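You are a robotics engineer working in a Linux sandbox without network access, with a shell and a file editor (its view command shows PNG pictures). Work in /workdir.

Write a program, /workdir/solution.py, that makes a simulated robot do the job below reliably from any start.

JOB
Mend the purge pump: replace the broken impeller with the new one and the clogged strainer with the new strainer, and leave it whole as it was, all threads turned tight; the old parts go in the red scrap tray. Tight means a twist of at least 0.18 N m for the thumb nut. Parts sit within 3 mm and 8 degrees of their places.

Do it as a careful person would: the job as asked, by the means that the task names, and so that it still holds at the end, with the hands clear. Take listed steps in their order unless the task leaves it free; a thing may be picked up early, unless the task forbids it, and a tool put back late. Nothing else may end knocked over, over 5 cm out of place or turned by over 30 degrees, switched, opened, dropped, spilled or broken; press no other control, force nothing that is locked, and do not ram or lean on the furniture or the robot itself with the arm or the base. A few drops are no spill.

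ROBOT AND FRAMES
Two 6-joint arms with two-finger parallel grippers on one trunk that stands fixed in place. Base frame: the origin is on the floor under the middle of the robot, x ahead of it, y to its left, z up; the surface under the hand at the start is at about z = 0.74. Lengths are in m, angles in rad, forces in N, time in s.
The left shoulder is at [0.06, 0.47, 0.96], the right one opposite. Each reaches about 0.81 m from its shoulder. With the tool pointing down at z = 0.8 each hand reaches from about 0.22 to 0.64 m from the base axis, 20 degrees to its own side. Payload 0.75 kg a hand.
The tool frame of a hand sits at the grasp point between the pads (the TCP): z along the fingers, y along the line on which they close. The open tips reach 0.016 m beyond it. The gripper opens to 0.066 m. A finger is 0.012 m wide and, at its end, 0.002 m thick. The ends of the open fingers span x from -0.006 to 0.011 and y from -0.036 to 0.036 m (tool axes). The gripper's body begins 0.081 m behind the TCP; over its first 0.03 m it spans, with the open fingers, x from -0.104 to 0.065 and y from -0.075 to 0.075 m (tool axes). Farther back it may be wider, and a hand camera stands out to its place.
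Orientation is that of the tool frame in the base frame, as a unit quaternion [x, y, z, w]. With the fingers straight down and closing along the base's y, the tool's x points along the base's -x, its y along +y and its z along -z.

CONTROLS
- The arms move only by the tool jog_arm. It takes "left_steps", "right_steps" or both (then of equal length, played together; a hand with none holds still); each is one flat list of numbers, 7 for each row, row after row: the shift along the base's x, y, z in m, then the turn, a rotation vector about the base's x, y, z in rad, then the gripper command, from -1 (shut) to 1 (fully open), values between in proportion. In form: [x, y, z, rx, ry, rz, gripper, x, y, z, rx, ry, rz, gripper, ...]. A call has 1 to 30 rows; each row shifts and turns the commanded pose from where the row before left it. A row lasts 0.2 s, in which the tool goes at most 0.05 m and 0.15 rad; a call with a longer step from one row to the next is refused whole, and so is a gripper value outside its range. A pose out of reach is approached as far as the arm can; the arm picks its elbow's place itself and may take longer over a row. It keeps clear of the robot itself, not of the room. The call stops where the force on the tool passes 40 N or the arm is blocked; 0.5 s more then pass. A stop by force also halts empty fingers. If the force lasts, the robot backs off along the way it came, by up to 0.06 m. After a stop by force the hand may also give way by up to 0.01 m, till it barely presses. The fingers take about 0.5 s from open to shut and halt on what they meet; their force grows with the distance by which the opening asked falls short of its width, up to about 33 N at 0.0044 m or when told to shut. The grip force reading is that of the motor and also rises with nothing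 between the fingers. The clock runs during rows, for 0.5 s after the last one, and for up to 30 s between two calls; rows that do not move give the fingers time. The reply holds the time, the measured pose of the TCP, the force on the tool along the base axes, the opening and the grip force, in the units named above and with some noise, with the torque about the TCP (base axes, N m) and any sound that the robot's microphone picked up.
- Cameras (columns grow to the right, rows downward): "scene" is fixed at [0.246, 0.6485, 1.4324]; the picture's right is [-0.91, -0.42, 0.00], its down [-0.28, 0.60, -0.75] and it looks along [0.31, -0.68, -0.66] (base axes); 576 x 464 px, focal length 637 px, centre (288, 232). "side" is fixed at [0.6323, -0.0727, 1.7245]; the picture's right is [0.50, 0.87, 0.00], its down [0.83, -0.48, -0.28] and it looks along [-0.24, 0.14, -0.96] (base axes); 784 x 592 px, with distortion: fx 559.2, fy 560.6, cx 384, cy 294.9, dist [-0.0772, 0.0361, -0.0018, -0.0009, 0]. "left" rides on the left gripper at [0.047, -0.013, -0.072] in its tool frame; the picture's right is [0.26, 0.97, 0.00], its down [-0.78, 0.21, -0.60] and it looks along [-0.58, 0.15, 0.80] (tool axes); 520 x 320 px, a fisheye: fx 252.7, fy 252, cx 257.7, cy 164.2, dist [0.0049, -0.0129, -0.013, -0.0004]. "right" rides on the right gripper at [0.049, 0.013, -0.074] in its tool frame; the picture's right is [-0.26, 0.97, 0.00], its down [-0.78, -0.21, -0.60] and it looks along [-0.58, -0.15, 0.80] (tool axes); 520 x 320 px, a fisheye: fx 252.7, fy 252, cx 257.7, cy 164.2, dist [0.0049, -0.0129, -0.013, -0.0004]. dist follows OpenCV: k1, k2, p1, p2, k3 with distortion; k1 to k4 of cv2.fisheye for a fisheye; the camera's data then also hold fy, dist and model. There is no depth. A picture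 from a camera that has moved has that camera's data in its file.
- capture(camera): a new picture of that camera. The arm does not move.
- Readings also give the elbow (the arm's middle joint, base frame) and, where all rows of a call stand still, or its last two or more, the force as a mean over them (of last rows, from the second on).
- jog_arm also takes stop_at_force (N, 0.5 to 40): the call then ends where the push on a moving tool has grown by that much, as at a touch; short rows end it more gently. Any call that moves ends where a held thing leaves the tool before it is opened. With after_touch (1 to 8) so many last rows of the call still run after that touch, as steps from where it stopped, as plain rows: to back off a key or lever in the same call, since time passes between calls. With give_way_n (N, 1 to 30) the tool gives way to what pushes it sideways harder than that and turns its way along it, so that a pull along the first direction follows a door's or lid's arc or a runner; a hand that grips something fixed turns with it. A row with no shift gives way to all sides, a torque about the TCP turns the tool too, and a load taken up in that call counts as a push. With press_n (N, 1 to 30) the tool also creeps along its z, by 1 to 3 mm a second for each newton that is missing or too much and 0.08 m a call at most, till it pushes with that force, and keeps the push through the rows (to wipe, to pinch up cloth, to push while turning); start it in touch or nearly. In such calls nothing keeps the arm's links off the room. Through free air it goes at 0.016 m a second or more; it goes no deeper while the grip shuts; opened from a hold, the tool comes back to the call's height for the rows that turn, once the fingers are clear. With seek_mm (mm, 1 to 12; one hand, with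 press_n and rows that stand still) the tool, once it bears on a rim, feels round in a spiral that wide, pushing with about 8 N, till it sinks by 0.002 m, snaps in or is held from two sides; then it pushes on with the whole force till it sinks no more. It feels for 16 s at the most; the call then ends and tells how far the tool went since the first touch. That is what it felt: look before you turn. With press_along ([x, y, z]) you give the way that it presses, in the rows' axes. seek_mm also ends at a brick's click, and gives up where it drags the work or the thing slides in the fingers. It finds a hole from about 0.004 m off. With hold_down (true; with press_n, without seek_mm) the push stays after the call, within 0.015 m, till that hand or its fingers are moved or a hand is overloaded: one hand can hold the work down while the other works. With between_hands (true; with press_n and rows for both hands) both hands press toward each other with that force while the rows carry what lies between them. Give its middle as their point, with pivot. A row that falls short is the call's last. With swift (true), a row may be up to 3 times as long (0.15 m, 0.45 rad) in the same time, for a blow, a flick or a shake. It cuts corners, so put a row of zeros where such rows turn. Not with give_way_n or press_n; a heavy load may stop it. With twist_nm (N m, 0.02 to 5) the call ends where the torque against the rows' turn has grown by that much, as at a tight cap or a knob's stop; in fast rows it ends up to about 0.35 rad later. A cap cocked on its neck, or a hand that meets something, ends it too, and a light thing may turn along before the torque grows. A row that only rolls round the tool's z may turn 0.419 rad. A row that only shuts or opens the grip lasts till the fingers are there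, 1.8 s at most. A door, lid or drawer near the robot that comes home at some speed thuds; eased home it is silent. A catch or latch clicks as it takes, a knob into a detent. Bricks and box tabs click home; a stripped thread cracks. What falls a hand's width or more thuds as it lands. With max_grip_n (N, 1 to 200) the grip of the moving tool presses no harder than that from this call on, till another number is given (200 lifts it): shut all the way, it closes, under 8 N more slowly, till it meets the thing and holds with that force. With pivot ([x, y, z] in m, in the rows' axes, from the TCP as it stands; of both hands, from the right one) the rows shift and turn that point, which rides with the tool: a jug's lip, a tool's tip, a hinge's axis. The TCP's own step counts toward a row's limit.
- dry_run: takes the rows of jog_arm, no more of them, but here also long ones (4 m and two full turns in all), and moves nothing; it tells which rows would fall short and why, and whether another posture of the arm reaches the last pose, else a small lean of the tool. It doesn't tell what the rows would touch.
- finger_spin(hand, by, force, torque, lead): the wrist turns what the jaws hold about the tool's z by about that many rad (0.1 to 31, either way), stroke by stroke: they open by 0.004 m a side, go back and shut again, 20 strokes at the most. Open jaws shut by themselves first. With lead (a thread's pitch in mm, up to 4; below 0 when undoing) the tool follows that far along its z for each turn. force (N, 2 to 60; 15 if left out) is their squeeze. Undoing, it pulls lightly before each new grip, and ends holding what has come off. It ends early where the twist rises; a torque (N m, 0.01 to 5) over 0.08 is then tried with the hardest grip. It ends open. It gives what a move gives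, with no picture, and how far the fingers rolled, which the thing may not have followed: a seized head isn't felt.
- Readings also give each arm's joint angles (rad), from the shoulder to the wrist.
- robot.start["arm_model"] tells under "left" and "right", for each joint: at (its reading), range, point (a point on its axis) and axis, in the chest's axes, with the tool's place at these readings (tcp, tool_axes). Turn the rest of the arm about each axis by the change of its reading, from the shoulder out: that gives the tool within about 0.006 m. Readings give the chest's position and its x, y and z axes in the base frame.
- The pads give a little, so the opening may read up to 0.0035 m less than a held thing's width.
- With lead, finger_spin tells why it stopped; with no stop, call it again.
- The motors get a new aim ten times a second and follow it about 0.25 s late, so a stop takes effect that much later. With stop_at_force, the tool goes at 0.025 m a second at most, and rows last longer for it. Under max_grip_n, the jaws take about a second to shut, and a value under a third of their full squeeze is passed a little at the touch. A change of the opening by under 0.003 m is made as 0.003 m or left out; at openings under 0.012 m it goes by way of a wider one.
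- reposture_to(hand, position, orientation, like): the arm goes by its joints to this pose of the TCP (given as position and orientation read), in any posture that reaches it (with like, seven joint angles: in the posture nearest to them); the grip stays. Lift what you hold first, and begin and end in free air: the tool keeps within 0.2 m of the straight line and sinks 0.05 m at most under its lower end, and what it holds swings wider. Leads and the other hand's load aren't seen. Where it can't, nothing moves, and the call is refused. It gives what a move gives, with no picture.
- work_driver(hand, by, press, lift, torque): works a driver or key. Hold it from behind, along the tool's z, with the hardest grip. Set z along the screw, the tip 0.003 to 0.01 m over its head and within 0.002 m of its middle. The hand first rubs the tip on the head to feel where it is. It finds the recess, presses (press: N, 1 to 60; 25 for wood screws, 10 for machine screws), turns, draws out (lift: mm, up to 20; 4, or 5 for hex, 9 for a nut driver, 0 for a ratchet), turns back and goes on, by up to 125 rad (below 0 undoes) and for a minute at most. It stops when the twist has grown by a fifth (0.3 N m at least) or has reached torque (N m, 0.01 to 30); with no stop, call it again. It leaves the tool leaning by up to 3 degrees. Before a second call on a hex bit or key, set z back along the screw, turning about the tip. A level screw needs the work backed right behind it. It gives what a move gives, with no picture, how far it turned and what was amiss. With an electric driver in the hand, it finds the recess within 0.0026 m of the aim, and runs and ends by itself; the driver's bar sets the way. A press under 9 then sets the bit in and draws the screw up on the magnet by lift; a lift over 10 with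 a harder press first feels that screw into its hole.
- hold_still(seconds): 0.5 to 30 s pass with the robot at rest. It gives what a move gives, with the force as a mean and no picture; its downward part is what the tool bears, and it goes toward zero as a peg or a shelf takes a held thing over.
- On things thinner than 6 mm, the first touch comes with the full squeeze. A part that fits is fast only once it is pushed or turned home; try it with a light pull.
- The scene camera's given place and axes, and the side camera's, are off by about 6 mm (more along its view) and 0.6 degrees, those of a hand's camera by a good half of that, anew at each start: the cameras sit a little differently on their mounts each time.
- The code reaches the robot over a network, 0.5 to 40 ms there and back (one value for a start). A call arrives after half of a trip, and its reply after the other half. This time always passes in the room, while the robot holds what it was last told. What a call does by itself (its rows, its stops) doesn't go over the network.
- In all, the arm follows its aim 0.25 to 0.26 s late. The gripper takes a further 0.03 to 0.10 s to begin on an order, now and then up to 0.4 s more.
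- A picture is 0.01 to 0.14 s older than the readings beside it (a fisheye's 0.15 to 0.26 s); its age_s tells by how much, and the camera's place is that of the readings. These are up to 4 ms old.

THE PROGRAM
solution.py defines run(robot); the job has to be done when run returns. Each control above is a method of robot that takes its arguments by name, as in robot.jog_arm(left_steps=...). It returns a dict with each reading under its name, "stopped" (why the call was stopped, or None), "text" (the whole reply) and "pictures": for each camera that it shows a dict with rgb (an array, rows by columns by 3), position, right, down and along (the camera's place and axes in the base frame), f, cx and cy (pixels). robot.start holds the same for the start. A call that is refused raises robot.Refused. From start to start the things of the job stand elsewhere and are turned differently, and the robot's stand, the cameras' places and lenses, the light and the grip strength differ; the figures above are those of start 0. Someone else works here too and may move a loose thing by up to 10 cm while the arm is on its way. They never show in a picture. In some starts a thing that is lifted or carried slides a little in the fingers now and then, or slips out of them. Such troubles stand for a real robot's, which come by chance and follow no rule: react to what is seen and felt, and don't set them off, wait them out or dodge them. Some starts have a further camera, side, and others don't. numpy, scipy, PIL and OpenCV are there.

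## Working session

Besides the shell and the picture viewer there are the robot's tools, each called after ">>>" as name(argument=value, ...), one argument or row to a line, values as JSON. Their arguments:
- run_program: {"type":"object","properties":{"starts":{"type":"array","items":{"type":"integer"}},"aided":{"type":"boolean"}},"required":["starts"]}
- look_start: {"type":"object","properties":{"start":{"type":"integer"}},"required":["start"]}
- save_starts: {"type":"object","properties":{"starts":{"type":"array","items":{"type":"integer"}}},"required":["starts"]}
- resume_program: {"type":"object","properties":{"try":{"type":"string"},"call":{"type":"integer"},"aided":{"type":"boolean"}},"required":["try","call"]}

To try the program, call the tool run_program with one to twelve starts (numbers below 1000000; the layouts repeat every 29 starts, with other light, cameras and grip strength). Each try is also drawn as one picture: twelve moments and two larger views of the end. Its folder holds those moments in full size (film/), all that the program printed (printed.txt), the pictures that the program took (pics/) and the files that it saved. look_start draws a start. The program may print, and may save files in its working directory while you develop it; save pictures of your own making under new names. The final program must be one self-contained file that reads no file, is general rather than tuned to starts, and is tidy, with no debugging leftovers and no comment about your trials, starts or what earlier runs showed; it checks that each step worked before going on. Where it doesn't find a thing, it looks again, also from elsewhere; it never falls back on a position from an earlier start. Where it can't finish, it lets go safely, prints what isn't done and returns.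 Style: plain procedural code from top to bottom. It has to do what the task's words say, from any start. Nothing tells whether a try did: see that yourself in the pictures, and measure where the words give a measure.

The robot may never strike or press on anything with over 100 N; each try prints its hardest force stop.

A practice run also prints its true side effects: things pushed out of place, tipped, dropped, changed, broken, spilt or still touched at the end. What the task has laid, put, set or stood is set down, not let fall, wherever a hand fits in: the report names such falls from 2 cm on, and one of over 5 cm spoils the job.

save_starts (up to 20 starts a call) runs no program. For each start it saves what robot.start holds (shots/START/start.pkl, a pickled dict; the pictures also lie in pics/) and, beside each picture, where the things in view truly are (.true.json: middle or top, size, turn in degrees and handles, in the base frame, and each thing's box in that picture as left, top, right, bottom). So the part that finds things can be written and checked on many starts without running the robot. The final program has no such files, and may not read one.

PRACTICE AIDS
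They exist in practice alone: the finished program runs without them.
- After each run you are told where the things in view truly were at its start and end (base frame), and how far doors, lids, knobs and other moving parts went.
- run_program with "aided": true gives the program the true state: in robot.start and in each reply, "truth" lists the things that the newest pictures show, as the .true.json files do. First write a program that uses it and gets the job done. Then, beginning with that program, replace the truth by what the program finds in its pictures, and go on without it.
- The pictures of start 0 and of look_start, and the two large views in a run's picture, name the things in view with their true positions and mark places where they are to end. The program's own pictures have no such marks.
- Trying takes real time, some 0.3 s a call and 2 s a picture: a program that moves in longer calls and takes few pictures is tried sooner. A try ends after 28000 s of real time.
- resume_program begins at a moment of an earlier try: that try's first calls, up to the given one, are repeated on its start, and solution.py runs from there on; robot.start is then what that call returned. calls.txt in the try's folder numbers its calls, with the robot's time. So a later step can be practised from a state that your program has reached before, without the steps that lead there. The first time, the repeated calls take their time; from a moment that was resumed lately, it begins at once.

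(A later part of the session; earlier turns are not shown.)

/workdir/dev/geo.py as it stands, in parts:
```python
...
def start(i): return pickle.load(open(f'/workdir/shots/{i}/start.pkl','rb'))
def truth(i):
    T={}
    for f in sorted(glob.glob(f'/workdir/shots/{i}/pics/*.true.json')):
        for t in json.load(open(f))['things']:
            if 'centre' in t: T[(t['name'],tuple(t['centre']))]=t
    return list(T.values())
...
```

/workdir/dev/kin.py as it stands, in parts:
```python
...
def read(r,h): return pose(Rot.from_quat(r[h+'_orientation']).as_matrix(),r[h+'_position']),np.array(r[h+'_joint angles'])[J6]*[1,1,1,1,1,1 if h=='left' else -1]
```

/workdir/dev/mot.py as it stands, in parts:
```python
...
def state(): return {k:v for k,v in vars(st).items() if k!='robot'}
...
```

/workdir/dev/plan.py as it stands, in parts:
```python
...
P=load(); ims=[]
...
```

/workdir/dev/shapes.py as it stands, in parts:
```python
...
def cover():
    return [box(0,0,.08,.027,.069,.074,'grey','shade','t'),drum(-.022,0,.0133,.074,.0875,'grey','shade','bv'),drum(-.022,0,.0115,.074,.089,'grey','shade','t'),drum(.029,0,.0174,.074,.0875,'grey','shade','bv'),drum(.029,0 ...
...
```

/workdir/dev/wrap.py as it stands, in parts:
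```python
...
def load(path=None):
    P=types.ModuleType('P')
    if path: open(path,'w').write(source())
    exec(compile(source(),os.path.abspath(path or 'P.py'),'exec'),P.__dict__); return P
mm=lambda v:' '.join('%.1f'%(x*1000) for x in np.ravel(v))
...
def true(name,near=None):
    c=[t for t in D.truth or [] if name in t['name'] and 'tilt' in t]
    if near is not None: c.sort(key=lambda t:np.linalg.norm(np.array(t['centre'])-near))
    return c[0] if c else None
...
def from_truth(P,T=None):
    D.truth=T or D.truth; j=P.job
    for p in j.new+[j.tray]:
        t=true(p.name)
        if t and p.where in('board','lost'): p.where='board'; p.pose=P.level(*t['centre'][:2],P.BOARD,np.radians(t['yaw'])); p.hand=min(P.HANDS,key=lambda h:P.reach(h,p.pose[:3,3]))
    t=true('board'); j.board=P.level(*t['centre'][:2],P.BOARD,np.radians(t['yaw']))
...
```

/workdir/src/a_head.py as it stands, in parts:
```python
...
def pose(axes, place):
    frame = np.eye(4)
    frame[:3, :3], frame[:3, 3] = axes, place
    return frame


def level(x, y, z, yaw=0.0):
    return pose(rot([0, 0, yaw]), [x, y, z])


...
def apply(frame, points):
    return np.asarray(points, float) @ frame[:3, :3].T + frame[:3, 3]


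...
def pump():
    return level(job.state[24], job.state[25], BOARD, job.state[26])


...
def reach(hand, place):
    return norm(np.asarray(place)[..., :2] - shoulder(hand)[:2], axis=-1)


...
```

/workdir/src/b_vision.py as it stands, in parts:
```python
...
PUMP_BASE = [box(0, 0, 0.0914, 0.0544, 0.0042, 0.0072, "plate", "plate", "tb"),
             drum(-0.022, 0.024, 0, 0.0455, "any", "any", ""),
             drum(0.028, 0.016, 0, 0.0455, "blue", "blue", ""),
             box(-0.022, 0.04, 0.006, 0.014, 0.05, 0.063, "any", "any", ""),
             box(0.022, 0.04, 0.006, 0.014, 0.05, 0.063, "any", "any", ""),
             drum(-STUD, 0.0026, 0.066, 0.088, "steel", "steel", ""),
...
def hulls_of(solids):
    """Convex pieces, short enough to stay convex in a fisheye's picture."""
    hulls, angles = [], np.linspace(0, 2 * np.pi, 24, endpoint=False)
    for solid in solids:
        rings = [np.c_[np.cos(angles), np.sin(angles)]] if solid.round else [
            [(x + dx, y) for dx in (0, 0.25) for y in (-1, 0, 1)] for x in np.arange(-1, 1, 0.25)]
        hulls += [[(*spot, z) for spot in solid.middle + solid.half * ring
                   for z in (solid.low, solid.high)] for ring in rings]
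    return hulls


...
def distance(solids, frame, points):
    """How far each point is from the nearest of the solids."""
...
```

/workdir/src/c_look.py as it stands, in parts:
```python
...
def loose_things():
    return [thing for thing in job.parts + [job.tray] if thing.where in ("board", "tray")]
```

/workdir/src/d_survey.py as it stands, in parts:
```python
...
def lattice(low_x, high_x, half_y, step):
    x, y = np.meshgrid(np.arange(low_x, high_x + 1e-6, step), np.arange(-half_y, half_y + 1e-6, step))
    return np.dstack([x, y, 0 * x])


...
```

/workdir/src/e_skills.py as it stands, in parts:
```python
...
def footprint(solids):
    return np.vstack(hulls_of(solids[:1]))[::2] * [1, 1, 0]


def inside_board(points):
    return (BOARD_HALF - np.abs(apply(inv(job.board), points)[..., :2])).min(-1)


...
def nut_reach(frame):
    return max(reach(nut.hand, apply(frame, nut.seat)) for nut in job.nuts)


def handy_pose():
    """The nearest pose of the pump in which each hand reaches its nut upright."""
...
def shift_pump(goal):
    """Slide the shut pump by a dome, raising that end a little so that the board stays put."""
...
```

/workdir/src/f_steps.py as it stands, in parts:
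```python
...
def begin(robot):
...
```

```bash
cd /workdir && cat src/d_survey.py src/e_skills.py
```

```text
# ---------------------------------------------------------------- searching

# What a thing looks like from afar: a patch, and the mix of colours in which it stands out.
PALE, DARK = (-0.5, 0, 1), (0.3, 0, -1)
PATCHES = {"pump": (box(0, 0, 0.09, 0.054, 0, 0.025), (-1, 0, 0)),
           "scrap tray": (box(0, 0, 0.063, 0.053, 0, 0.016), (1, -1, 0)),
           "cover": (COVER[0], (-1, 0, 1)),
           "left nut": (NUT[0], DARK),
           "right nut": (NUT[0], DARK),
           "broken impeller": (drum(0, 0.02, 0, 0.007), DARK),
           "clogged strainer": (drum(0, 0.012, 0, 0.02), DARK),
           "new impeller": (drum(0, 0.02, 0, 0.007), (-0.9, 0, 1)),
           "new strainer": (drum(0, 0.012, 0, 0.02), PALE)}


def lattice(low_x, high_x, half_y, step):
    x, y = np.meshgrid(np.arange(low_x, high_x + 1e-6, step), np.arange(-half_y, half_y + 1e-6, step))
    return np.dstack([x, y, 0 * x])


TABLE = lattice(0.1, 0.76, 0.57, 0.003) + [0, 0, BOARD]


def from_above(views, height, mix):
    """One map of the table out of the views, by how it differs from the board, and what they see."""
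    tone = seen = 0
    for view in views:
        spots = pixels(view.picture, apply(inv(view.pose), TABLE + [0, 0, height]))
        clear = sample(view.clear, spots)
        tone = tone + clear * (np.log((sample(view.rgb, spots) + 8) / (view.wood + 8)) @ mix)
        seen = seen + clear
    return tone / np.maximum(seen, 1), seen > 0


def mean_over(maps, patch, yaw, near, far):
    """The mean of the maps over a band round the patch, for each place that it may have."""
    half = 0.003 * np.ceil((norm(patch.half) + far) / 0.003)
    away = distance([patch], level(0, 0, 0, yaw), lattice(-half, half, half, 0.003))
    band = (away >= near) & (away <= far)
    return cv2.filter2D(np.float32(maps), -1, band / band.sum(), borderType=cv2.BORDER_CONSTANT)


def best_pose(scores, yaws):
    turn, *place = np.unravel_index(np.argmax(scores), np.shape(scores))
    return level(*TABLE[tuple(place)], yaws[turn]), np.max(scores)


def standing_out(views, patch, mix, yaws, area):
    """How much the patch stands out from a plain surround, at each yaw and each place."""
    tone, seen = from_above(views, patch.high, mix)
    maps, scores = np.dstack([tone ** 0, tone, tone ** 2]) * (seen & area)[..., None], []
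    for yaw in yaws:
        inner, outer = mean_over(maps, patch, yaw, 0, 0), mean_over(maps, patch, yaw, 0.007, 0.018)
        share = np.minimum(inner[..., 0], 1.5 * outer[..., 0])
        inner, outer = (means / np.maximum(means[..., :1], 0.05) for means in (inner, outer))
        spread = np.sqrt(np.maximum(outer[..., 2] - outer[..., 1] ** 2, 0))
        scores.append(share * np.maximum(inner[..., 1] - outer[..., 1] - 0.5 * spread, 0))
    return np.array(scores)


def spot(views, name, area):
    """The likeliest pose of a thing within an area of the table, and its score."""
    patch, mix = PATCHES[name]
    if patch.round:
        scores = sum(standing_out([view], patch, mix, [0], area) ** 3 for view in views)
        return best_pose(np.cbrt(scores), [0])
    yaws = np.linspace(-np.pi, 0, 32)[1:]
    return best_pose(standing_out(views, patch, mix, yaws, area), yaws)


def look_around():
    """Views of the whole board from both hands, from another height each time."""
    job.rounds += 1
    height, views = 1.03 - 0.025 * (job.rounds % 4), []
    for hand in sorted(HANDS, key=lambda hand: hand != job.working):
        for x, y in ((0.24, 0.24), (0.33, 0.07), (0.45, 0.22)):
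            travel(hand, tips_at([x, y * SIDE[hand], height], 0), opening=OPEN)
            views.append(look(hand))
    return views


def find_pump():
    """Find the pump from afar, and then measure it from close by with each hand."""
    area = np.all([reach(hand, TABLE) < 0.9 for hand in HANDS], 0) & (TABLE[..., 0] > 0.22)
    found, score = spot(look_around(), "pump", area & (TABLE[..., 0] < 0.64))
    if score < 0.2:
        raise Trouble("the pump does not show on the table")
    job.state[24:] = found[0, 3], found[1, 3], yaw_of(found)
    pump_may_have_moved(0.03)
    for hand in sorted(HANDS, key=lambda hand: hand != job.working):
        if not arms[hand].calibrated:
            aside = SIDE[hand] * (0.19 - 0.02 * job.rounds)
            travel(hand, tips_at([0.38, pump()[1, 3] + aside, BOARD + 0.155], 0))
            calibrate(hand)
        travel(hand, pump() @ tips_at([-0.04 * SIDE[hand], -0.03, 0.155], np.pi / 2), opening=OPEN)
        see_pump(hand, 0.011)
    job.pump_known = True


def find_board(views):
    """Lay the board's outline where its colour ends."""
    tone, seen = from_above(views, 0, (1, 0, -1))
    wood = seen * (0.5 - np.minimum(np.abs(tone) / 0.3, 1))
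    core, yaws = box(0, 0, *(BOARD_HALF - 0.015), 0, 0), -np.pi / 2 + np.linspace(-0.3, 0.3, 21)
    scores = [mean_over(wood, core, yaw, 1e-6, 0.015) - mean_over(wood, core, yaw, 0.015, 0.03)
              for yaw in yaws]
    job.board, score = best_pose(scores * (norm(TABLE - pump()[:3, 3], axis=-1) < 0.25), yaws)
    if score < 0.15:
        raise Trouble("the board's edges do not show")


def search(thing, views):
    """Find a loose thing: go to the likeliest places in the views till a close look shows it."""
    covered = [(pump_shape(), pump())] + [(other.shape, other.pose) for other in loose_things()]
    off_board = distance([box(0, 0, *BOARD_HALF, 0, 0)], job.board, TABLE)
    for margin in (0.0, 0.0, 0.0, 0.12, 0.12):
        for solids, frame in covered:
            views = [without(view, frame, hulls_of(solids)) for view in views]
        guess, score = spot(views, thing.name, off_board <= margin)
        covered = [([drum(0, 0.02, 0, 0.02)], guess)]
        hand = min(HANDS, key=lambda hand: reach(hand, guess[:3, 3]))
        if score < 0.1 or reach(hand, guess[:3, 3]) > 0.76:
            continue
        yaw = outward(hand, guess[:3, 3])
        over = guess[:3, 3] + [0, 0, 0.12]
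        travel(hand, tips_at(over, yaw, lean_for(hand, over, yaw)), opening=OPEN)
        view, middle = look(hand), level(-thing.shape[0].middle[0], 0, 0)
        found, score = max((locate(view, thing.shape, guess @ level(0, 0, 0, turn) @ middle, flat(0.009))
                            for turn in (0, np.pi)), key=lambda fit: fit[1])
        if score > 0.45:
            thing.where, thing.pose = "board", level(*found[:3, 3], yaw_of(found))
            thing.hand = thing.hand or hand
            return
    raise Trouble(f"the {thing.name} is not to be seen")


# ---------------------------------------------------------------- choosing grasps and places

def room_at(points, skip):
    """How far each point is from the nearest thing on the board, but for one."""
    room = distance(pump_shape(), pump(), points)
    for thing in loose_things():
        if thing is not skip:
            room = np.minimum(room, distance(thing.shape, thing.pose, points))
    return room


def hand_points(opening):
    """Points on the fingers and under the gripper's body, in the tool's frame."""
    points = list(lattice(-0.104, 0.065, 0.075, 0.01875).reshape(-1, 3) - [0, 0, 0.075])
    for back in np.linspace(0, 0.06, 7):
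        points += [(x, side * (opening / 2 + 0.002 + 0.43 * back), TIP - back)
                   for x in (0.008 + 0.25 * back, -0.002 - 0.35 * back) for side in (-1, 1)]
    return np.array(points)


def footprint(solids):
    return np.vstack(hulls_of(solids[:1]))[::2] * [1, 1, 0]


def inside_board(points):
    return (BOARD_HALF - np.abs(apply(inv(job.board), points)[..., :2])).min(-1)


def yaw_on_pump(part):
    """The yaw at which the fingers have room beside the part in its seat."""
    if part.kind == "cover":
        return yaw_of(pump()) + np.pi / 2
    if part.kind == "nut":
        return yaw_of(pump()) + np.pi / 2 - SIDE[part.hand] * (np.pi - STROKE) / 2
    return outward(part.hand, apply(pump(), part.seat))


def lean_on_pump(part):
    return 0 if part.kind == "nut" else lean_for(part.hand, apply(pump(), part.seat), yaw_on_pump(part))


def grasp(part, frame, yaw, lean):
    return tips_at(apply(frame, [0, 0, part.grip]), yaw, lean, part.inset)


def carrying(part, frame, yaw):
    """The tool's pose that puts the held part at a frame. A round part may take any yaw."""
    hold = arms[part.hand].hold
    if part.kind != "cover":
        frame = level(*frame[:3, 3], yaw - yaw_of(inv(hold)))
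    return frame @ inv(hold)


def free_spot(part):
    """A pose on the bare board for the part, with room for the hand and for the cover."""
    hand, best = part.hand, -np.inf
    places = apply(job.board, lattice(-BOARD_HALF[0], *BOARD_HALF, 0.01).reshape(-1, 3))
    places = places[np.abs(reach(hand, places) - 0.42) < 0.13]
    spare = np.full(len(places), np.inf)
    if part.kind == "nut" and job.cover.where == "pump":
        spare = distance(job.cover.shape, free_spot(job.cover), places) - 0.03
    for yaw in -SIDE[hand] * np.arange(-0.5, 1.8, 0.26):
        frame = level(0, 0, 0, yaw - np.pi / 2)
        foot = places[:, None] + apply(frame, footprint(part.shape))
        fingers = apply(grasp(part, frame, yaw, lean_on_pump(part)), hand_points(part.opening))
        room = np.min([inside_board(foot).min(1) + part.overhang, room_at(foot, part).min(1),
                       room_at(places[:, None] + fingers, part).min(1) + 0.01, spare], 0)
        merit = np.minimum(room, 0.05) - 0.05 * np.abs(reach(hand, places) - 0.44)
        merit -= 0.002 * abs(yaw + 0.6 * SIDE[hand])
        if merit.max() > best:
            best, choice = merit.max(), level(*places[merit.argmax()]) @ frame
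    if best < 0:
        raise Trouble(f"there is no room on the board for the {part.name}")
    return choice


# ---------------------------------------------------------------- taking and placing

def close_in(part, find, yaw, lean):
    """Bring the open fingers down round a part, looking on the way; give back its pose."""
    hand, above = part.hand, max(solid.high for solid in part.shape) - part.grip + 0.01
    move(hand, raised(grasp(part, find(0.007), yaw, lean), above + 0.003), opening=part.opening)
    goal = grasp(part, find(0.003), yaw, lean)
    settle(hand, raised(goal, above), across=0.0013, height=0.004)
    creep(hand, goal)
    found = find(0.002)
    settle(hand, grasp(part, found, yaw, lean), height=0.0015)
    return found


def take_hold(part, found):
    arm = arms[part.hand]
    send(part.hand, [0.0])
    if not grips(part):
        raise Trouble(f"the fingers did not close on the {part.name}")
    arm.hold = inv(tool(part.hand)) @ found
    arm.hold[1, 3] -= apply(arm.hold, [0, 0, part.grip])[1]
    arm.held, part.where = part, "hand"


def let_go(part, where):
    arm = arms[part.hand]
    relax(part.hand)
    frame = tool(part.hand) @ arm.hold
    part.where, part.pose, arm.held = where, level(*frame[:3, 3], yaw_of(frame)), None
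    send(part.hand, [part.opening])


def foot_height(part, frame):
    """How far the foot of the held part is over a frame."""
    return (inv(frame) @ tool(part.hand) @ arms[part.hand].hold)[2, 3]


def reach_on_pump(part, yaw, lean):
    """Bring the fingers round a part that sits on the pump; give back its pose."""
    travel(part.hand, raised(grasp(part, seat_of(part, pump()), yaw, lean), 0.05), opening=OPEN)
    pump_may_have_moved()
    return close_in(part, lambda doubt: seat_of(part, see_pump(part.hand, doubt)), yaw, lean)


def draw_out(part):
    """Lift the held part out of its seat in short pulls, too weak to lift the pump along."""
    stuck = 0
    while foot_height(part, pump()) < part.entry + 0.004:
        before = foot_height(part, pump())
        creep(part.hand, raised(tool(part.hand), 0.01), speed=0.012)
        stuck += foot_height(part, pump()) < before + 0.003
        if stuck == 2:
            let_go(part, "pump")
            raise Trouble(f"the {part.name} does not come free")
    look(part.hand)


def take_from_board(part, least_lean):
    """Take a part with at least that lean, from a side where there is room."""
    hand, place, choices = part.hand, part.pose[:3, 3], []
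    for turn in np.linspace(-1.4, 1.4, 15):
        yaw = yaw_of(part.pose) + np.pi / 2 if part.kind == "cover" else outward(hand, place) + turn
        lean = max(least_lean, lean_for(hand, place, yaw))
        frame = grasp(part, part.pose, yaw, lean)
        room = room_at(apply(frame, hand_points(part.opening)), part).min()
        short = norm(gap(within_reach(hand, frame), frame))
        choices.append((min(room, 0.015) - 0.004 * abs(turn) - 10 * short, yaw, lean))
    yaw, lean = max(choices)[1:]
    travel(hand, raised(grasp(part, part.pose, yaw, lean), 0.05), opening=part.opening)
    take_hold(part, close_in(part, lambda doubt: see_loose(hand, part, doubt), yaw, lean))
    creep(hand, raised(tool(hand), 0.012))
    look(hand)


def set_down(part, frame, where):
    """Lower the held part to a frame till it bears there, and let go."""
    hand, yaw = part.hand, yaw_of(frame) + np.pi / 2
    travel(hand, raised(carrying(part, frame, yaw), 0.04))
    look(hand)
    goal = carrying(part, frame, yaw)
    move(hand, raised(goal, 0.008), speed=0.06)
    for _ in range(3):
        creep(hand, raised(tool(hand), -foot_height(part, frame) - 0.002), press=True)
        if foot_height(part, frame) < 0.004:
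            let_go(part, where)
            move(hand, raised(tool(hand), 0.03), speed=0.06)
            return
    raise Trouble(f"something is in the way under the {part.name}")


def fit_in(part):
    """Lower the held part into its seat; where it lands on the rim, lift it and aim anew."""
    hand, yaw, rest = part.hand, yaw_on_pump(part), part.seat[2] + part.rise

    def over(height):
        return carrying(part, seat_of(part, found @ aside, height), yaw)

    found, aside = pump(), level(0, 0.04 * (part.kind == "cover"), 0)
    travel(hand, over(0.115))
    pump_may_have_moved()
    found, aside = see_pump(hand, 0.006), np.eye(4)
    move(hand, over(0.115), over(part.entry + 0.008), speed=0.08)
    for attempt in range(12):
        spiral = 0.0004 * np.sqrt(max(0, attempt - 2))
        aside = level(spiral * np.cos(2.4 * attempt), spiral * np.sin(2.4 * attempt), 0)
        found = see_pump(hand, 0.002)
        settle(hand, over(part.entry + 0.005), across=0.0006, yaw=0.006 if part.kind == "cover" else 0.1)
        note('hover', hand, found)
        for _ in range(8):
            before = foot_height(part, found)
            creep(hand, over(max(min(before, part.entry) - 0.006, rest - 0.004)), press=True)
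            note('press', hand, found)
            if before - foot_height(part, found) < 0.0015:
                break
        found = see_pump(hand, 0.002)
        note('seen', hand, found)
        if foot_height(part, found) < rest + 0.003:
            let_go(part, "pump")
            return
        creep(hand, over(part.entry + 0.006))
    raise Trouble(f"the {part.name} does not go into its seat")


# ---------------------------------------------------------------- the nuts

def stroke_ends(hand):
    """The two rolls between which the fingers stay clear of the domes."""
    along = yaw_of(pump()) + np.pi / 2 - SIDE[hand] * np.pi / 2
    middle = joints(hand)[5] + wrap(along - yaw_of(tool(hand)))
    middle = np.clip(middle, -2.95 + STROKE / 2, 2.95 - STROKE / 2)
    return middle - STROKE / 2, middle + STROKE / 2


def centre_on_nut(nut):
    """Open the fingers and set them true on the nut; give back how high it is seen to stand."""
    hand = nut.hand
    send(hand, [nut.opening] + 2 * [rolled(hand, stroke_ends(hand)[hand == "left"])])
    found, rise = see_nut(nut)
    note('nut', hand, found, 'rise %.1f seen %.1f' % (nut.rise * 1000, 1000 * rise))
    settle(hand, grasp(nut, seat_of(nut, found), yaw_of(tool(hand)), 0), height=0.002, tries=4)
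    return rise


def turn_nut(nut, way, rows=5):
    """One stroke up (1) or down (-1) the thread; give back the angle at which it ran tight."""
    hand = nut.hand
    rolls = np.linspace(*stroke_ends(hand)[::way], rows + 1)
    send(hand, [nut.opening, rolled(hand, rolls[0]), 0.0])
    if not grips(nut):
        raise Trouble(f"the fingers did not close on the {nut.name}")
    send(hand, [rolled(hand, roll) for roll in rolls[1:]], twist_nm=TWIST if way < 0 else 4 * TWIST)
    tight = job.reply["stopped"]
    turned = abs(joints(hand)[5] - rolls[0])
    note('stroke', hand, pump(), '%.2f' % turned)
    nut.rise = np.clip(nut.rise + way * PITCH * turned / (2 * np.pi), 0, THREAD)
    if tight:
        relax(hand)
    return turned if tight else np.inf


def unscrew(nut):
    reach_on_pump(nut, yaw_on_pump(nut), 0)
    strokes = int(((THREAD - nut.rise) / PITCH + 0.8) * 2 * np.pi / STROKE)
    for left in reversed(range(strokes)):
        turn_nut(nut, 1)
        if left % 4 == 0:
            centre_on_nut(nut)
    return seat_of(nut, pump())


def screw_down(nut):
    """Turn the nut down till a slow stroke meets the full twist at once, with the nut on the cover."""
    rows = 5
    for stroke in range(40):
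        if stroke % 4 == 0:
            nut.rise = np.clip((nut.rise + centre_on_nut(nut)) / 2, 0, THREAD)
        turned = turn_nut(nut, -1, rows)
        if turned < 0.9 and rows == 30 and centre_on_nut(nut) < 0.0016:
            nut.rise = 0.0
            return
        rows = 30 if turned < np.inf else 9 if nut.rise < 0.0015 else 5
    raise Trouble(f"the {nut.name} does not come tight on the cover")


# ---------------------------------------------------------------- shifting the pump

def nut_reach(frame):
    return max(reach(nut.hand, apply(frame, nut.seat)) for nut in job.nuts)


def handy_pose():
    """The nearest pose of the pump in which each hand reaches its nut upright."""
    shifts, best = lattice(-0.1, 0.1, 0.1, 0.005).reshape(-1, 3), np.inf
    others = np.vstack([apply(thing.pose, footprint(thing.shape)) for thing in loose_things()])
    for turn in np.arange(-0.3, 0.31, 0.05):
        frame = pump() @ level(0, 0, 0, turn)
        cost = norm(shifts, axis=1) + 0.15 * abs(turn)
        for nut in job.nuts:
            cost += 10 * np.maximum(reach(nut.hand, apply(frame, nut.seat) + shifts) - 0.548, 0)
        cost += 3 * np.maximum(0.03 - distance(PUMP_BASE[:1], frame, others - shifts[:, None]).min(1), 0)
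        cost -= np.minimum(inside_board(apply(frame, footprint(PUMP_BASE)) + shifts[:, None]).min(1), 0)
        if cost.min() < best:
            best, goal = cost.min(), level(*shifts[cost.argmin()]) @ frame
    return goal


def shift_pump(goal):
    """Slide the shut pump by a dome, raising that end a little so that the board stays put."""
    dome = min(job.domes, key=lambda dome: reach(dome.hand, apply(pump() + goal, dome.seat) / 2))
    hand, side, across = dome.hand, SIDE[dome.hand], yaw_of(pump()) + np.pi / 2
    yaw = across - side * max(0.95, side * (across - outward(hand, pump()[:3, 3])))
    lean = max(lean_for(hand, apply(frame, dome.seat), yaw) for frame in (pump(), goal)) + 0.12
    reach_on_pump(dome, yaw, lean)
    send(hand, [0.0])
    if not grips(dome):
        raise Trouble("the fingers did not close on the pump's dome")
    start, hold, lift = tool(hand), inv(pump()) @ tool(hand), 0.004
    change = gap(goal @ hold, start)
    length = norm(change[:3]) + 0.05 * abs(change[5])
    arms[hand].load = 11.5
    for share in np.arange(0, length + 0.03, 0.008) / length:
        frame = raised(partway(start, change, share), lift)
        follow(hand, [true_inverse(hand, frame, joints(hand))], press=True)
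        done = gap(tool(hand), start)
        lift += np.clip(0.5 * (0.004 - done[2]), -0.003, 0.001)
        note('drag', hand, None, np.round(done * 1000), lift)
        if share >= 1 and (change - done)[:2] @ change[:2] < 0.004 * length:
            break
    creep(hand, raised(tool(hand), -done[2]), press=True)
    arms[hand].load = 0
    relax(hand)
    yaw = yaw_of(tool(hand) @ inv(hold))
    place = apply(tool(hand), [dome.inset, 0, TIP]) - rot([0, 0, yaw]) @ dome.seat
    job.state[24:] = place[0], place[1], yaw
    send(hand, [dome.opening])
    move(hand, raised(tool(hand), 0.04), speed=0.06)
    pump_may_have_moved(0.01)
    see_pump(hand, 0.007)
```

```bash
cd /workdir && cat src/f_steps.py; cat solution.py; cat dev/plan.py; cat dev/geo.py
```

```text
# ---------------------------------------------------------------- the steps of the job

def begin(robot):
    job.robot, job.reply, job.working, job.rounds, job.pump_known = robot, robot.start, None, 0, False
    arm_doubt = [0.015, 0.012, 0.015, 0.04, 0.04, 0.025] + [0.0004, 0.0004, 0.0006] + [0.003] * 3
    job.state, job.doubt = np.zeros(27), np.diag(2 * arm_doubt + [0.03, 0.03, 0.2]) ** 2
    for index, hand in enumerate(HANDS):
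        side = SIDE[hand]
        axes = [[0.2566 * side, -0.7758, -0.5764], [0.9665, 0.2058 * side, 0.1532 * side],
                [0, -0.5964, 0.8027]]
        arms[hand] = SimpleNamespace(model=arm_model(robot.start, hand), opening=OPEN, held=None,
                                     load=0, calibrated=False, wood=np.zeros(3),
                                     mount=pose(square(axes), [0.0485, -0.0128 * side, -0.0745]))
        # At the start the tool hangs a little under the pose that it is told to hold.
        told = pose(DOWN @ rot([0.0033 * side, -0.0014, 0.0032 * side]), robot.start[hand + "_position"])
        arms[hand].aim = inverse(hand, raised(told, 0.0074), joints(hand))
        # The joints' errors mostly cancel at the fingertips.
        slopes = np.zeros((3, 27))
        slopes[:, 12 * index:12 * index + 6] = forward(hand, np.array([0.9, 0.7, 1.1, 0, 1.35, 0]))[1][:3]
        learn(slopes, np.zeros(3), [0.004] * 3)
    list_parts()


def list_parts():
    """Heights: the fingertips grip that far over a part's foot; at entry its foot meets the pump."""
    def part(name, shape, where, hand, kind, **more):
        usual = dict(pose=None, rise=0.0, inset=0.0035, overhang=0.0)
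        return SimpleNamespace(name=name, shape=shape, where=where, hand=hand, **{**usual, **kind, **more})

    impeller = dict(kind="impeller", width=0.013, opening=0.027, grip=0.017, entry=0.071,
                    seat=(-0.0215, 0, 0.054))
    strainer = dict(kind="strainer", width=0.023, opening=0.035, grip=0.019, entry=0.066,
                    seat=(0.029, 0, 0.054))
    nut = dict(kind="nut", width=0.0247, opening=0.034, grip=0.009, entry=0.0885, inset=0.0)
    cover = dict(kind="cover", grip=0.013, entry=0.0885, overhang=0.02)
    # Each hand takes the cover by the dome on its side; the cover's frame stands under that dome.
    job.domes = [part("cover", shifted(COVER, -x, 0), "pump", hand, cover, seat=(x, 0, 0.066),
                      width=size, opening=size + 0.012)
                 for hand, x, size in (("right", 0.029, 0.0343), ("left", -0.022, 0.026))]
    job.cover = SimpleNamespace(**vars(job.domes[0]))
    job.nuts = [part(hand + " nut", NUT, "pump", hand, nut, seat=(-SIDE[hand] * STUD, 0, 0.074))
                for hand in HANDS]
    job.old = [part("broken impeller", impeller_shape("brown", "grime"), "pump", None, impeller),
               part("clogged strainer", strainer_shape("brown", "grime"), "pump", None, strainer)]
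    job.new = [part("new impeller", impeller_shape("white", "ivory"), "lost", None, impeller),
               part("new strainer", strainer_shape("white", "ivory"), "lost", None, strainer)]
    job.parts = [job.cover, *job.nuts, *job.old, *job.new]
    job.tray = part("scrap tray", TRAY, "lost", None, dict(kind="tray"))


def find_things():
    """Find whatever is not where it was known to be."""
    if not job.pump_known:
        find_pump()
    lost = [thing for thing in [job.tray] + job.parts if thing.where == "lost"]
    if lost:
        views = look_around()
        find_board(views)
        for thing in lost:
            search(thing, views)


def get_bearings():
    for hand in HANDS:
        park(hand)
    find_things()
    job.home = pump()


def bring_within_reach():
    for _ in range(3):
        if nut_reach(pump()) > 0.56:
            shift_pump(handy_pose())
    if nut_reach(pump()) > 0.57:
        raise Trouble("the pump is still too far off")
    vars(job.cover).update(vars(min(job.domes, key=lean_on_pump)))


def fetch(part, lean=0.0):
    """Get the part into its hand, wherever it is."""
    find_things()
    lean = max(lean, lean_on_pump(part))
    if part.where == "pump":
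        take_hold(part, unscrew(part) if part.kind == "nut" else reach_on_pump(part, yaw_on_pump(part), lean))
        draw_out(part)
    elif part.where != "hand":
        take_from_board(part, lean)


def lay_aside(part):
    find_things()
    if part.where != "board":
        fetch(part)
        set_down(part, free_spot(part), "board")
        see_loose(part.hand, part, 0.003)


def scrap(part):
    def place():
        middle = apply(job.tray.pose, [0.025 if part.kind == "impeller" else -0.025, 0, 0.004])
        return middle, outward(hand, middle)

    hand = part.hand = part.hand or job.tray.hand
    fetch(part, lean_for(hand, *place()))
    travel(hand, carrying(part, raised(job.tray.pose, 0.1), place()[1]))
    see_loose(hand, job.tray, 0.007)
    middle, yaw = place()
    set_down(part, level(*middle[:2], BOARD + 0.004, yaw - np.pi / 2), "tray")


def fit(part):
    fetch(part)
    fit_in(part)


def screw_on(nut):
    find_things()
    if nut.where == "pump":
        reach_on_pump(nut, yaw_on_pump(nut), 0)
    else:
        fit(nut)
    screw_down(nut)


def put_back():
    for _ in range(2):
        change = gap(job.home, pump())
        if norm(change[:3]) > 0.025 or abs(change[5]) > 0.25:
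            shift_pump(job.home)
    for hand in HANDS:
        park(hand)


def recover():
    """After a trouble: note what has slipped, and bring the working hand up into free air."""
    hand = job.working
    if not hand:
        return
    arm = arms[hand]
    part, arm.load = arm.held, 0
    if part and not grips(part):
        part.where, arm.held = "lost", None
    elif part and foot_height(part, pump()) < part.entry - 0.003:
        if norm((inv(seat_of(part, pump())) @ tool(hand) @ arm.hold)[:2, 3]) < 0.005:
            let_go(part, "pump")
    relax(hand)
    if not arm.held and arm.opening == 0:
        send(hand, [min(OPEN, width(hand) + 0.01)])
    move(hand, overhead(tool(hand)), speed=0.06)


def carry_out(name, step, *things):
    """Try a step a few times; tell whether it worked."""
    for attempt in range(5):
        try:
            if attempt:
                recover()
            step(*things)
            return True
        except (Trouble, job.robot.Refused) as trouble:
            print(f"Trouble trying to {name}: {trouble}")
    return False


def withdraw():
    recover()
    for hand in HANDS:
        if arms[hand].held:
            set_down(arms[hand].held, free_spot(arms[hand].held), "board")
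        park(hand)


def run(robot):
    begin(robot)
    steps = [("find the pump and the parts", get_bearings),
             ("slide the pump within reach of both hands", bring_within_reach)]
    steps += [(f"take off the {part.name}", lay_aside, part) for part in job.nuts + [job.cover]]
    for old, new in zip(job.old, job.new):
        steps += [(f"put the {old.name} in the tray", scrap, old), (f"fit the {new.name}", fit, new)]
    steps += [("fit the cover", fit, job.cover)]
    steps += [(f"screw the {nut.name} tight", screw_on, nut) for nut in job.nuts]
    steps += [("put the pump back in its place", put_back)]
    while steps and carry_out(*steps[0]):
        steps.pop(0)
    if steps:
        carry_out("let go safely", withdraw)
        print("Not done: " + "; ".join(step[0] for step in steps))
    else:
        print("The pump is mended.")
import sys; sys.path.insert(0,'/workdir/dev')
from wrap import *
def run(robot): probe(robot,main)
def main(P,robot):
    P.begin(robot); j=P.job; V=[]
    for k in P.HANDS: P.park(k)
    for h in P.HANDS:
        for x,y in ((.24,.24),(.33,.07),(.45,.22)):
            P.travel(h,P.tips_at([x,y*P.SIDE[h],1.0],0),opening=P.OPEN); v=P.snap(h); V.append(dict(picture=v.picture,pose=v.pose,clear=np.packbits(v.clear)))
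    pickle.dump((V,robot.start['truth']),open('views.pkl','wb'))
import sys; sys.path.insert(0,'/workdir/dev')
from wrap import *
import geo
P=load(); ims=[]
def poly(im,solids,T,c):
    for h in P.hulls_of(solids[:1]):
        q=P.apply(T,h); cv2.fillConvexPoly(im,cv2.convexHull(np.int32(np.c_[(.45-q[:,1])*400,(.72-q[:,0])*400])),c)
for i in range(29):
    S=geo.start(i); P.begin(types.SimpleNamespace(start=S)); j=P.job; from_truth(P,geo.truth(i)); b=true('body'); j.state[24:]=*b['centre'][:2],np.radians(b['yaw']); t=time.time()
    im=np.full((215,360,3),160,np.uint8); poly(im,[P.box(0,0,*P.BOARD_HALF,0,0)],j.board,(220,190,130)); poly(im,P.PUMP_BASE,P.pump(),(190,170,130))
    if P.nut_reach(P.pump())>.56: j.state[24:]+=P.gap(P.handy_pose(),P.pump())[[0,1,5]]
    P.bring_within_reach(); s='%2d %s'%(i,j.cover.hand)
    for p in j.nuts+[j.cover]:
        try: p.pose=P.free_spot(p); p.where='board'; f=P.apply(p.pose,P.footprint(p.shape)); s+=' | %d %d %d'%(1000*P.room_at(f,p).min(),1000*P.inside_board(f).min(),1000*P.room_at(P.apply(P.grasp(p,p.pose,P.yaw_of(p.pose)+np.pi/2,P.lean_on_pump(p)),P.hand_points(p.opening)),p).min())
        except P.Trouble as e: s+=str(e)
    poly(im,P.PUMP_BASE,P.pump(),(40,40,60))
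    for p in P.loose_things(): poly(im,p.shape,p.pose,{'nut':(150,100,0),'cover':(100,120,170),'tray':(200,0,0)}.get(p.kind,(255,255,255)))
    cv2.putText(im,str(i),(2,14),0,.5,(0,0,0)); ims.append(im); print(s,'%.1fs'%(time.time()-t))
geo.save('plan.png',geo.grid(ims,5))
import numpy as np, cv2, json, pickle, glob
def camR(p): return np.array([p['right'],p['down'],p['along']],float).T
def project(p,P,R=None,c=None):
    R=camR(p) if R is None else R
    c=np.array(p['position']) if c is None else c
    q=(np.asarray(P,float)-c)@R
    return proj_cam(p,q)
def proj_cam(p,q):
    m=p.get('model'); f=p['f']; fy=p.get('fy',f)
    if m=='fisheye':
        r=np.hypot(q[...,0],q[...,1])+1e-12; th=np.arctan2(r,q[...,2]); k=p['dist']; t2=th*th
        d=th*(1+t2*(k[0]+t2*(k[1]+t2*(k[2]+t2*k[3]))))
        x,y=q[...,0]/r*d,q[...,1]/r*d
    else:
        x,y=q[...,0]/q[...,2],q[...,1]/q[...,2]
        if m=='radial':
            k1,k2,p1,p2,k3=p['dist']; r2=x*x+y*y; s=1+r2*(k1+r2*(k2+r2*k3))
            x,y=x*s+2*p1*x*y+p2*(r2+2*x*x), y*s+p1*(r2+2*y*y)+2*p2*x*y
    return np.stack([p['cx']+f*x,p['cy']+fy*y],-1)
def topview(p,z,x0=0.2,x1=0.75,y0=-0.5,y1=0.5,res=0.002):
    xs=np.arange(x1,x0,-res); ys=np.arange(y1,y0,-res)
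    X,Y=np.meshgrid(xs,ys,indexing='ij')
    uv=project(p,np.stack([X,Y,np.full_like(X,z)],-1)).astype(np.float32)
    return cv2.remap(p['rgb'],uv[...,0],uv[...,1],cv2.INTER_LINEAR)
def start(i): return pickle.load(open(f'/workdir/shots/{i}/start.pkl','rb'))
def truth(i):
    T={}
    for f in sorted(glob.glob(f'/workdir/shots/{i}/pics/*.true.json')):
        for t in json.load(open(f))['things']:
            if 'centre' in t: T[(t['name'],tuple(t['centre']))]=t
    return list(T.values())
def grid(ims,n):
    ims=list(ims)
    while len(ims)%n: ims.append(np.zeros_like(ims[0]))
    return np.vstack([np.hstack(ims[j:j+n]) for j in range(0,len(ims),n)])
def save(name,rgb): cv2.imwrite('/workdir/v/'+name,rgb[...,::-1] if rgb.ndim==3 else rgb)
```

```bash
cd /workdir && python3 - <<'E'
import re
s=open('src/e_skills.py').read()
old=s[s.index("def handy_pose():"):s.index("def shift_pump(goal):")]
new='''def handy_pose():
    """The nearest pose of the pump in which each hand reaches its nut upright."""
    shifts, best = lattice(-0.1, 0.1, 0.1, 0.005).reshape(-1, 3), np.inf
    for turn in np.arange(-0.4, 0.41, 0.05):
        frame = pump() @ level(0, 0, 0, turn)
        cost = norm(shifts, axis=1) + 0.15 * abs(turn)
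        for nut in job.nuts:
            cost += 10 * np.maximum(reach(nut.hand, apply(frame, nut.seat) + shifts) - 0.548, 0)
        for thing in loose_things():
            points = apply(thing.pose, footprint(thing.shape)) - shifts[:, None]
            cost += 15 * np.maximum(0.025 - distance(PUMP_BASE[:1], frame, points).min(1), 0)
        cost -= np.minimum(inside_board(apply(frame, footprint(PUMP_BASE)) + shifts[:, None]).min(1), 0)
        if cost.min() < best:
            best, goal = cost.min(), level(*shifts[cost.argmin()]) @ frame
    return goal


'''
s=s.replace(old,new); open('src/e_skills.py','w').write(s)
s=open('src/b_vision.py').read()
s=s.replace("[(x + dx, y) for dx in (0, 0.25) for y in (-1, 0, 1)] for x in np.arange(-1, 1, 0.25)]","[(x + dx, y) for dx in (0, 0.25) for y in (-1, -0.5, 0, 0.5, 1)] for x in np.arange(-1, 1, 0.25)]")
open('src/b_vision.py','w').write(s)
s=open('dev/plan.py').read()
s=s.replace("s='%2d %s'%(i,j.cover.hand)","s='%2d %s reach %.3f'%(i,j.cover.hand,P.nut_reach(P.pump()))")
open('dev/plan.py','w').write(s)
E
python3 dev/plan.py
```

```text
 0 left reach 0.535 | 52 57 43 | 83 61 61 | 50 31 74 5.3s
 1 left reach 0.546 | 50 57 44 | 64 51 40 | 51 29 75 6.9s
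 2 right reach 0.556 | 61 57 44 | 140 41 63 | 59 35 75 6.1s
 3 left reach 0.540 | 60 57 42 | 52 71 46 | 38 57 38 5.6s
 4 right reach 0.536 | 64 117 43 | 22 101 13 | 29 6 38 4.6s
 5 left reach 0.547 | 50 137 42 | 52 61 40 | 49 31 84 6.6s
 6 right reach 0.548 | 58 47 44 | 62 87 40 | 52 33 75 6.5s
 7 left reach 0.546 | 59 77 43 | 52 51 42 | 51 36 68 6.7s
 8 left reach 0.547 | 47 47 41 | 62 51 44 | 52 31 59 4.9s
 9 right reach 0.548 | 62 57 40 | 33 27 10 | 38 22 65 4.8s
10 right reach 0.547 | 61 117 40 | 32 81 27 | 41 20 71 4.7s
11 right reach 0.549 | 65 57 43 | 59 27 16 | 52 27 74 5.5sTraceback (most recent call last):
  File "/workdir/dev/plan.py", line 12, in <module>
    P.bring_within_reach(); s='%2d %s reach %.3f'%(i,j.cover.hand,P.nut_reach(P.pump()))
    ~~~~~~~~~~~~~~~~~~~~^^
  File "/workdir/P.py", line 1323, in bring_within_reach
  File "/workdir/P.py", line 1223, in shift_pump
  File "/workdir/P.py", line 1049, in reach_on_pump
  File "/workdir/P.py", line 343, in travel
  File "/workdir/P.py", line 279, in move
  File "/workdir/P.py", line 259, in follow
  File "/workdir/P.py", line 229, in send
AttributeError: 'types.SimpleNamespace' object has no attribute 'jog_arm'
```

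View /workdir/v/plan.png

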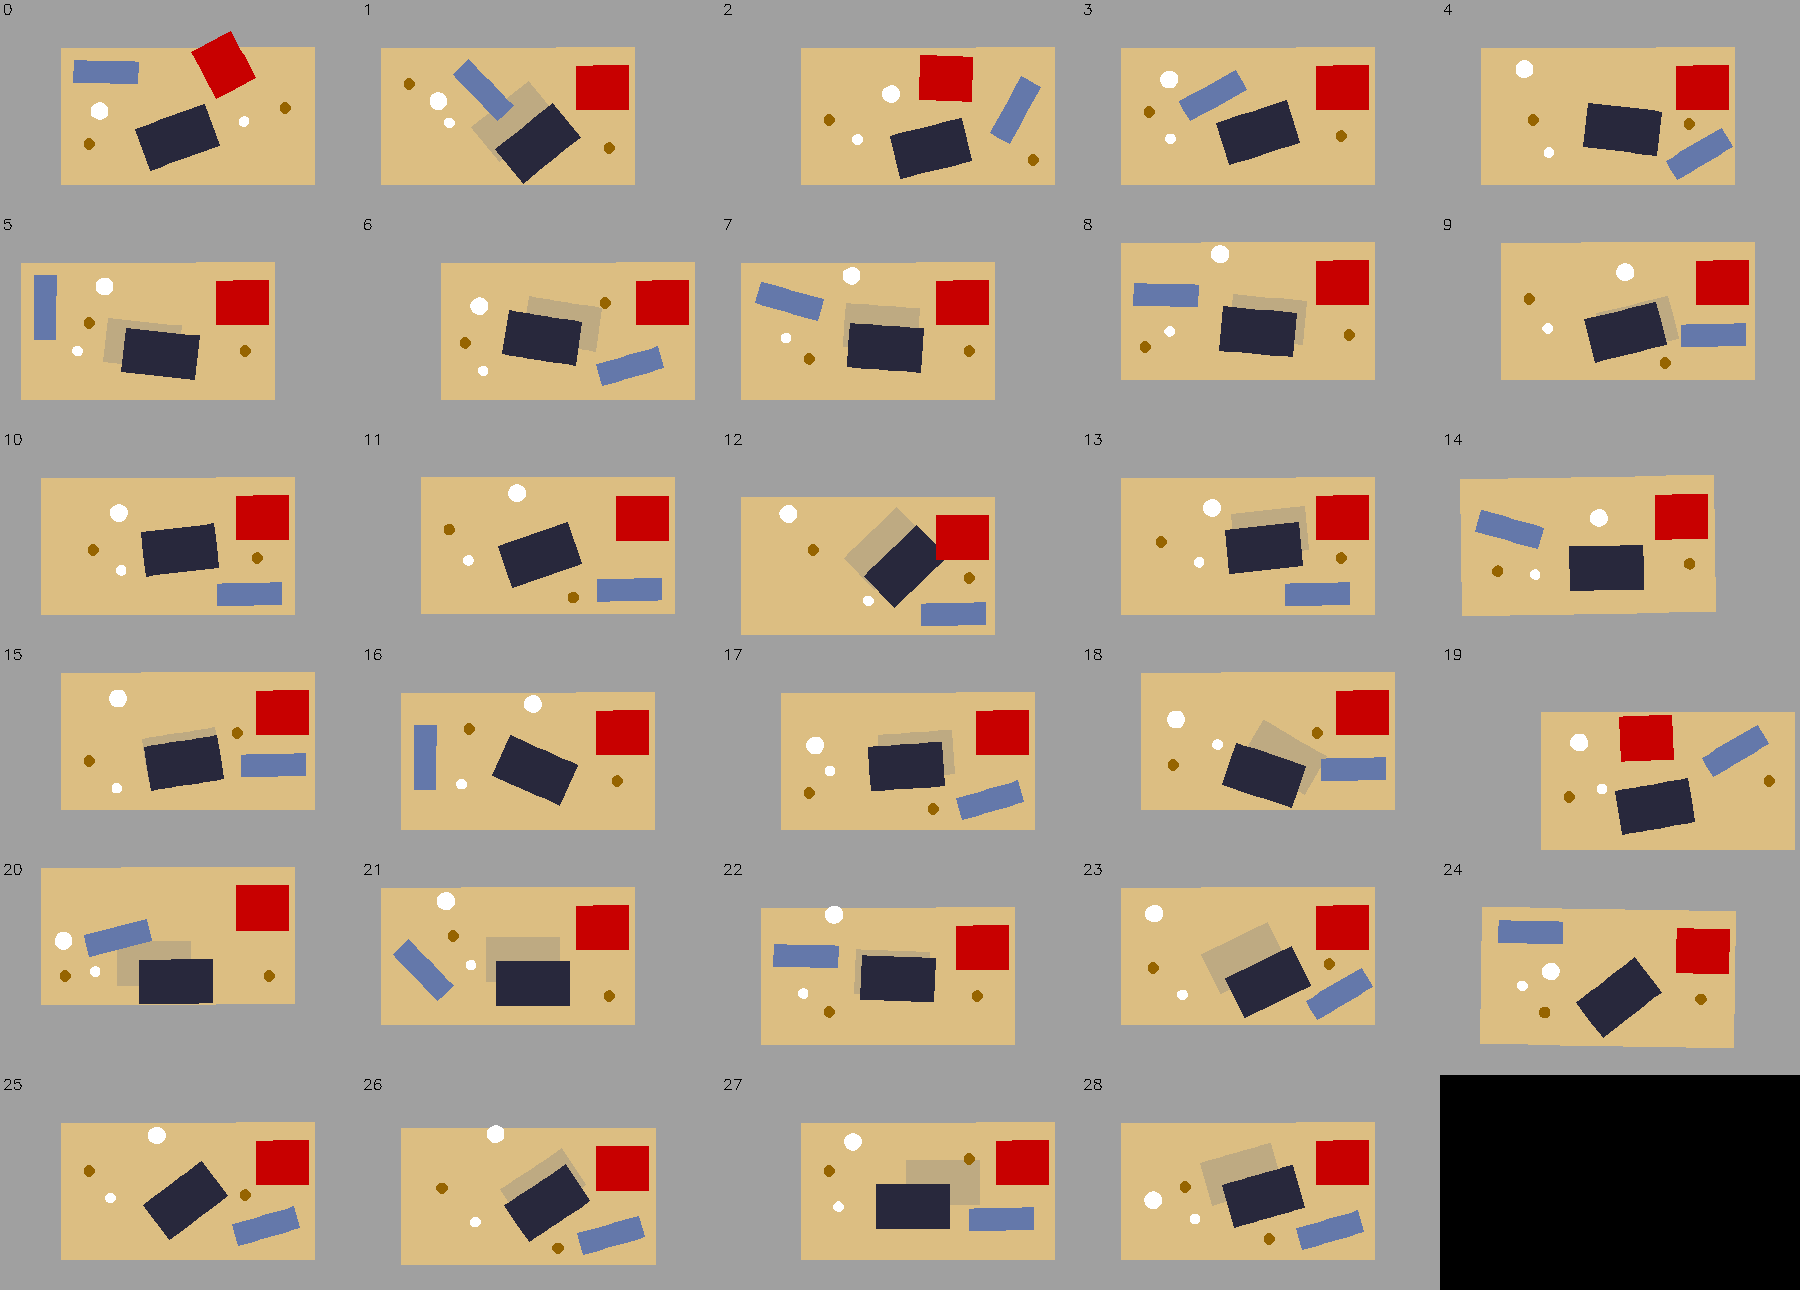

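```bash
cd /workdir && cat > /tmp/t12.py <<'E'
import sys; sys.path.insert(0,'/workdir/dev')
from wrap import *
import geo
P=load()
for i in (12,41):
    S=geo.start(i); P.begin(types.SimpleNamespace(start=S)); j=P.job; from_truth(P,geo.truth(i)); b=true('body'); j.state[24:]=*b['centre'][:2],np.radians(b['yaw'])
    print(j.state[24:],[P.reach(n.hand,P.apply(P.pump(),n.seat)) for n in j.nuts],[(t.name,t.pose[:2,3]) for t in P.loose_things()],S['chest position'])
    shifts=P.lattice(-0.1, 0.1, 0.1, 0.005).reshape(-1, 3)
    for turn in np.arange(-.8,.3,.1):
        frame=P.pump()@P.level(0,0,0,turn)
        r=np.max([P.reach(n.hand,P.apply(frame,n.seat)+shifts) for n in j.nuts],0)
        c=np.min([P.distance(P.PUMP_BASE[:1],frame,P.apply(t.pose,P.footprint(t.shape))-shifts[:,None]).min(1) for t in P.loose_things()],0)
        s='%.1f'%turn
        for m in (.005,.012,.02):
            k=np.argmin(r+10*(c<m)+.1*np.linalg.norm(shifts,axis=1)); s+=' | %.3f %s'%(r[k],mm(shifts[k,:2]))
        print(s)
E
python3 /tmp/t12.py
```

```text
[ 0.424       0.036      -0.80285146] [np.float64(0.5006983431658437), np.float64(0.6149204068210448)] [('new impeller', array([0.51 , 0.279])), ('new strainer', array([0.293, 0.079])), ('scrap tray', array([ 0.45 , -0.155]))] [0.0, 0.0001, 0.9599]
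-0.8 | 0.513 -60.0 -25.0 | 0.523 -50.0 -20.0 | 0.534 -45.0 -10.0
-0.7 | 0.505 -100.0 -65.0 | 0.530 -45.0 -20.0 | 0.537 -40.0 -15.0
-0.6 | 0.527 -45.0 -30.0 | 0.538 -40.0 -20.0 | 0.552 -30.0 -10.0
-0.5 | 0.542 -35.0 -25.0 | 0.553 -30.0 -15.0 | 0.564 -25.0 -5.0
-0.4 | 0.555 -30.0 -20.0 | 0.566 -25.0 -10.0 | 0.577 -20.0 0.0
-0.3 | 0.571 -15.0 -20.0 | 0.582 -10.0 -10.0 | 0.589 -10.0 0.0
-0.2 | 0.570 -25.0 -20.0 | 0.592 -10.0 -5.0 | 0.602 0.0 0.0
-0.1 | 0.570 -30.0 -25.0 | 0.598 -5.0 -10.0 | 0.608 0.0 0.0
-0.0 | 0.570 -40.0 -25.0 | 0.594 -15.0 -15.0 | 0.615 0.0 0.0
0.1 | 0.566 -50.0 -30.0 | 0.593 -20.0 -20.0 | 0.614 -5.0 -5.0
0.2 | 0.582 -35.0 -30.0 | 0.593 -30.0 -20.0 | 0.614 -10.0 -10.0
[ 0.424       0.036      -0.80285146] [np.float64(0.500671072101005), np.float64(0.6152028081333913)] [('new impeller', array([0.51 , 0.279])), ('new strainer', array([0.293, 0.079])), ('scrap tray', array([ 0.45 , -0.155]))] [-0.0002, -0.0001, 0.9601]
-0.8 | 0.513 -60.0 -25.0 | 0.523 -50.0 -20.0 | 0.534 -45.0 -10.0
-0.7 | 0.505 -100.0 -65.0 | 0.530 -45.0 -20.0 | 0.537 -40.0 -15.0
-0.6 | 0.527 -45.0 -30.0 | 0.538 -40.0 -20.0 | 0.552 -30.0 -10.0
-0.5 | 0.543 -35.0 -25.0 | 0.554 -30.0 -15.0 | 0.564 -25.0 -5.0
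-0.4 | 0.555 -30.0 -20.0 | 0.566 -25.0 -10.0 | 0.577 -20.0 0.0
-0.3 | 0.571 -15.0 -20.0 | 0.582 -10.0 -10.0 | 0.589 -10.0 0.0
-0.2 | 0.571 -25.0 -20.0 | 0.592 -10.0 -5.0 | 0.602 0.0 0.0
-0.1 | 0.570 -30.0 -25.0 | 0.598 -5.0 -10.0 | 0.609 0.0 0.0
-0.0 | 0.570 -40.0 -25.0 | 0.594 -15.0 -15.0 | 0.615 0.0 0.0
0.1 | 0.566 -50.0 -30.0 | 0.594 -20.0 -20.0 | 0.615 -5.0 -5.0
0.2 | 0.583 -35.0 -30.0 | 0.594 -30.0 -20.0 | 0.614 -10.0 -10.0
```

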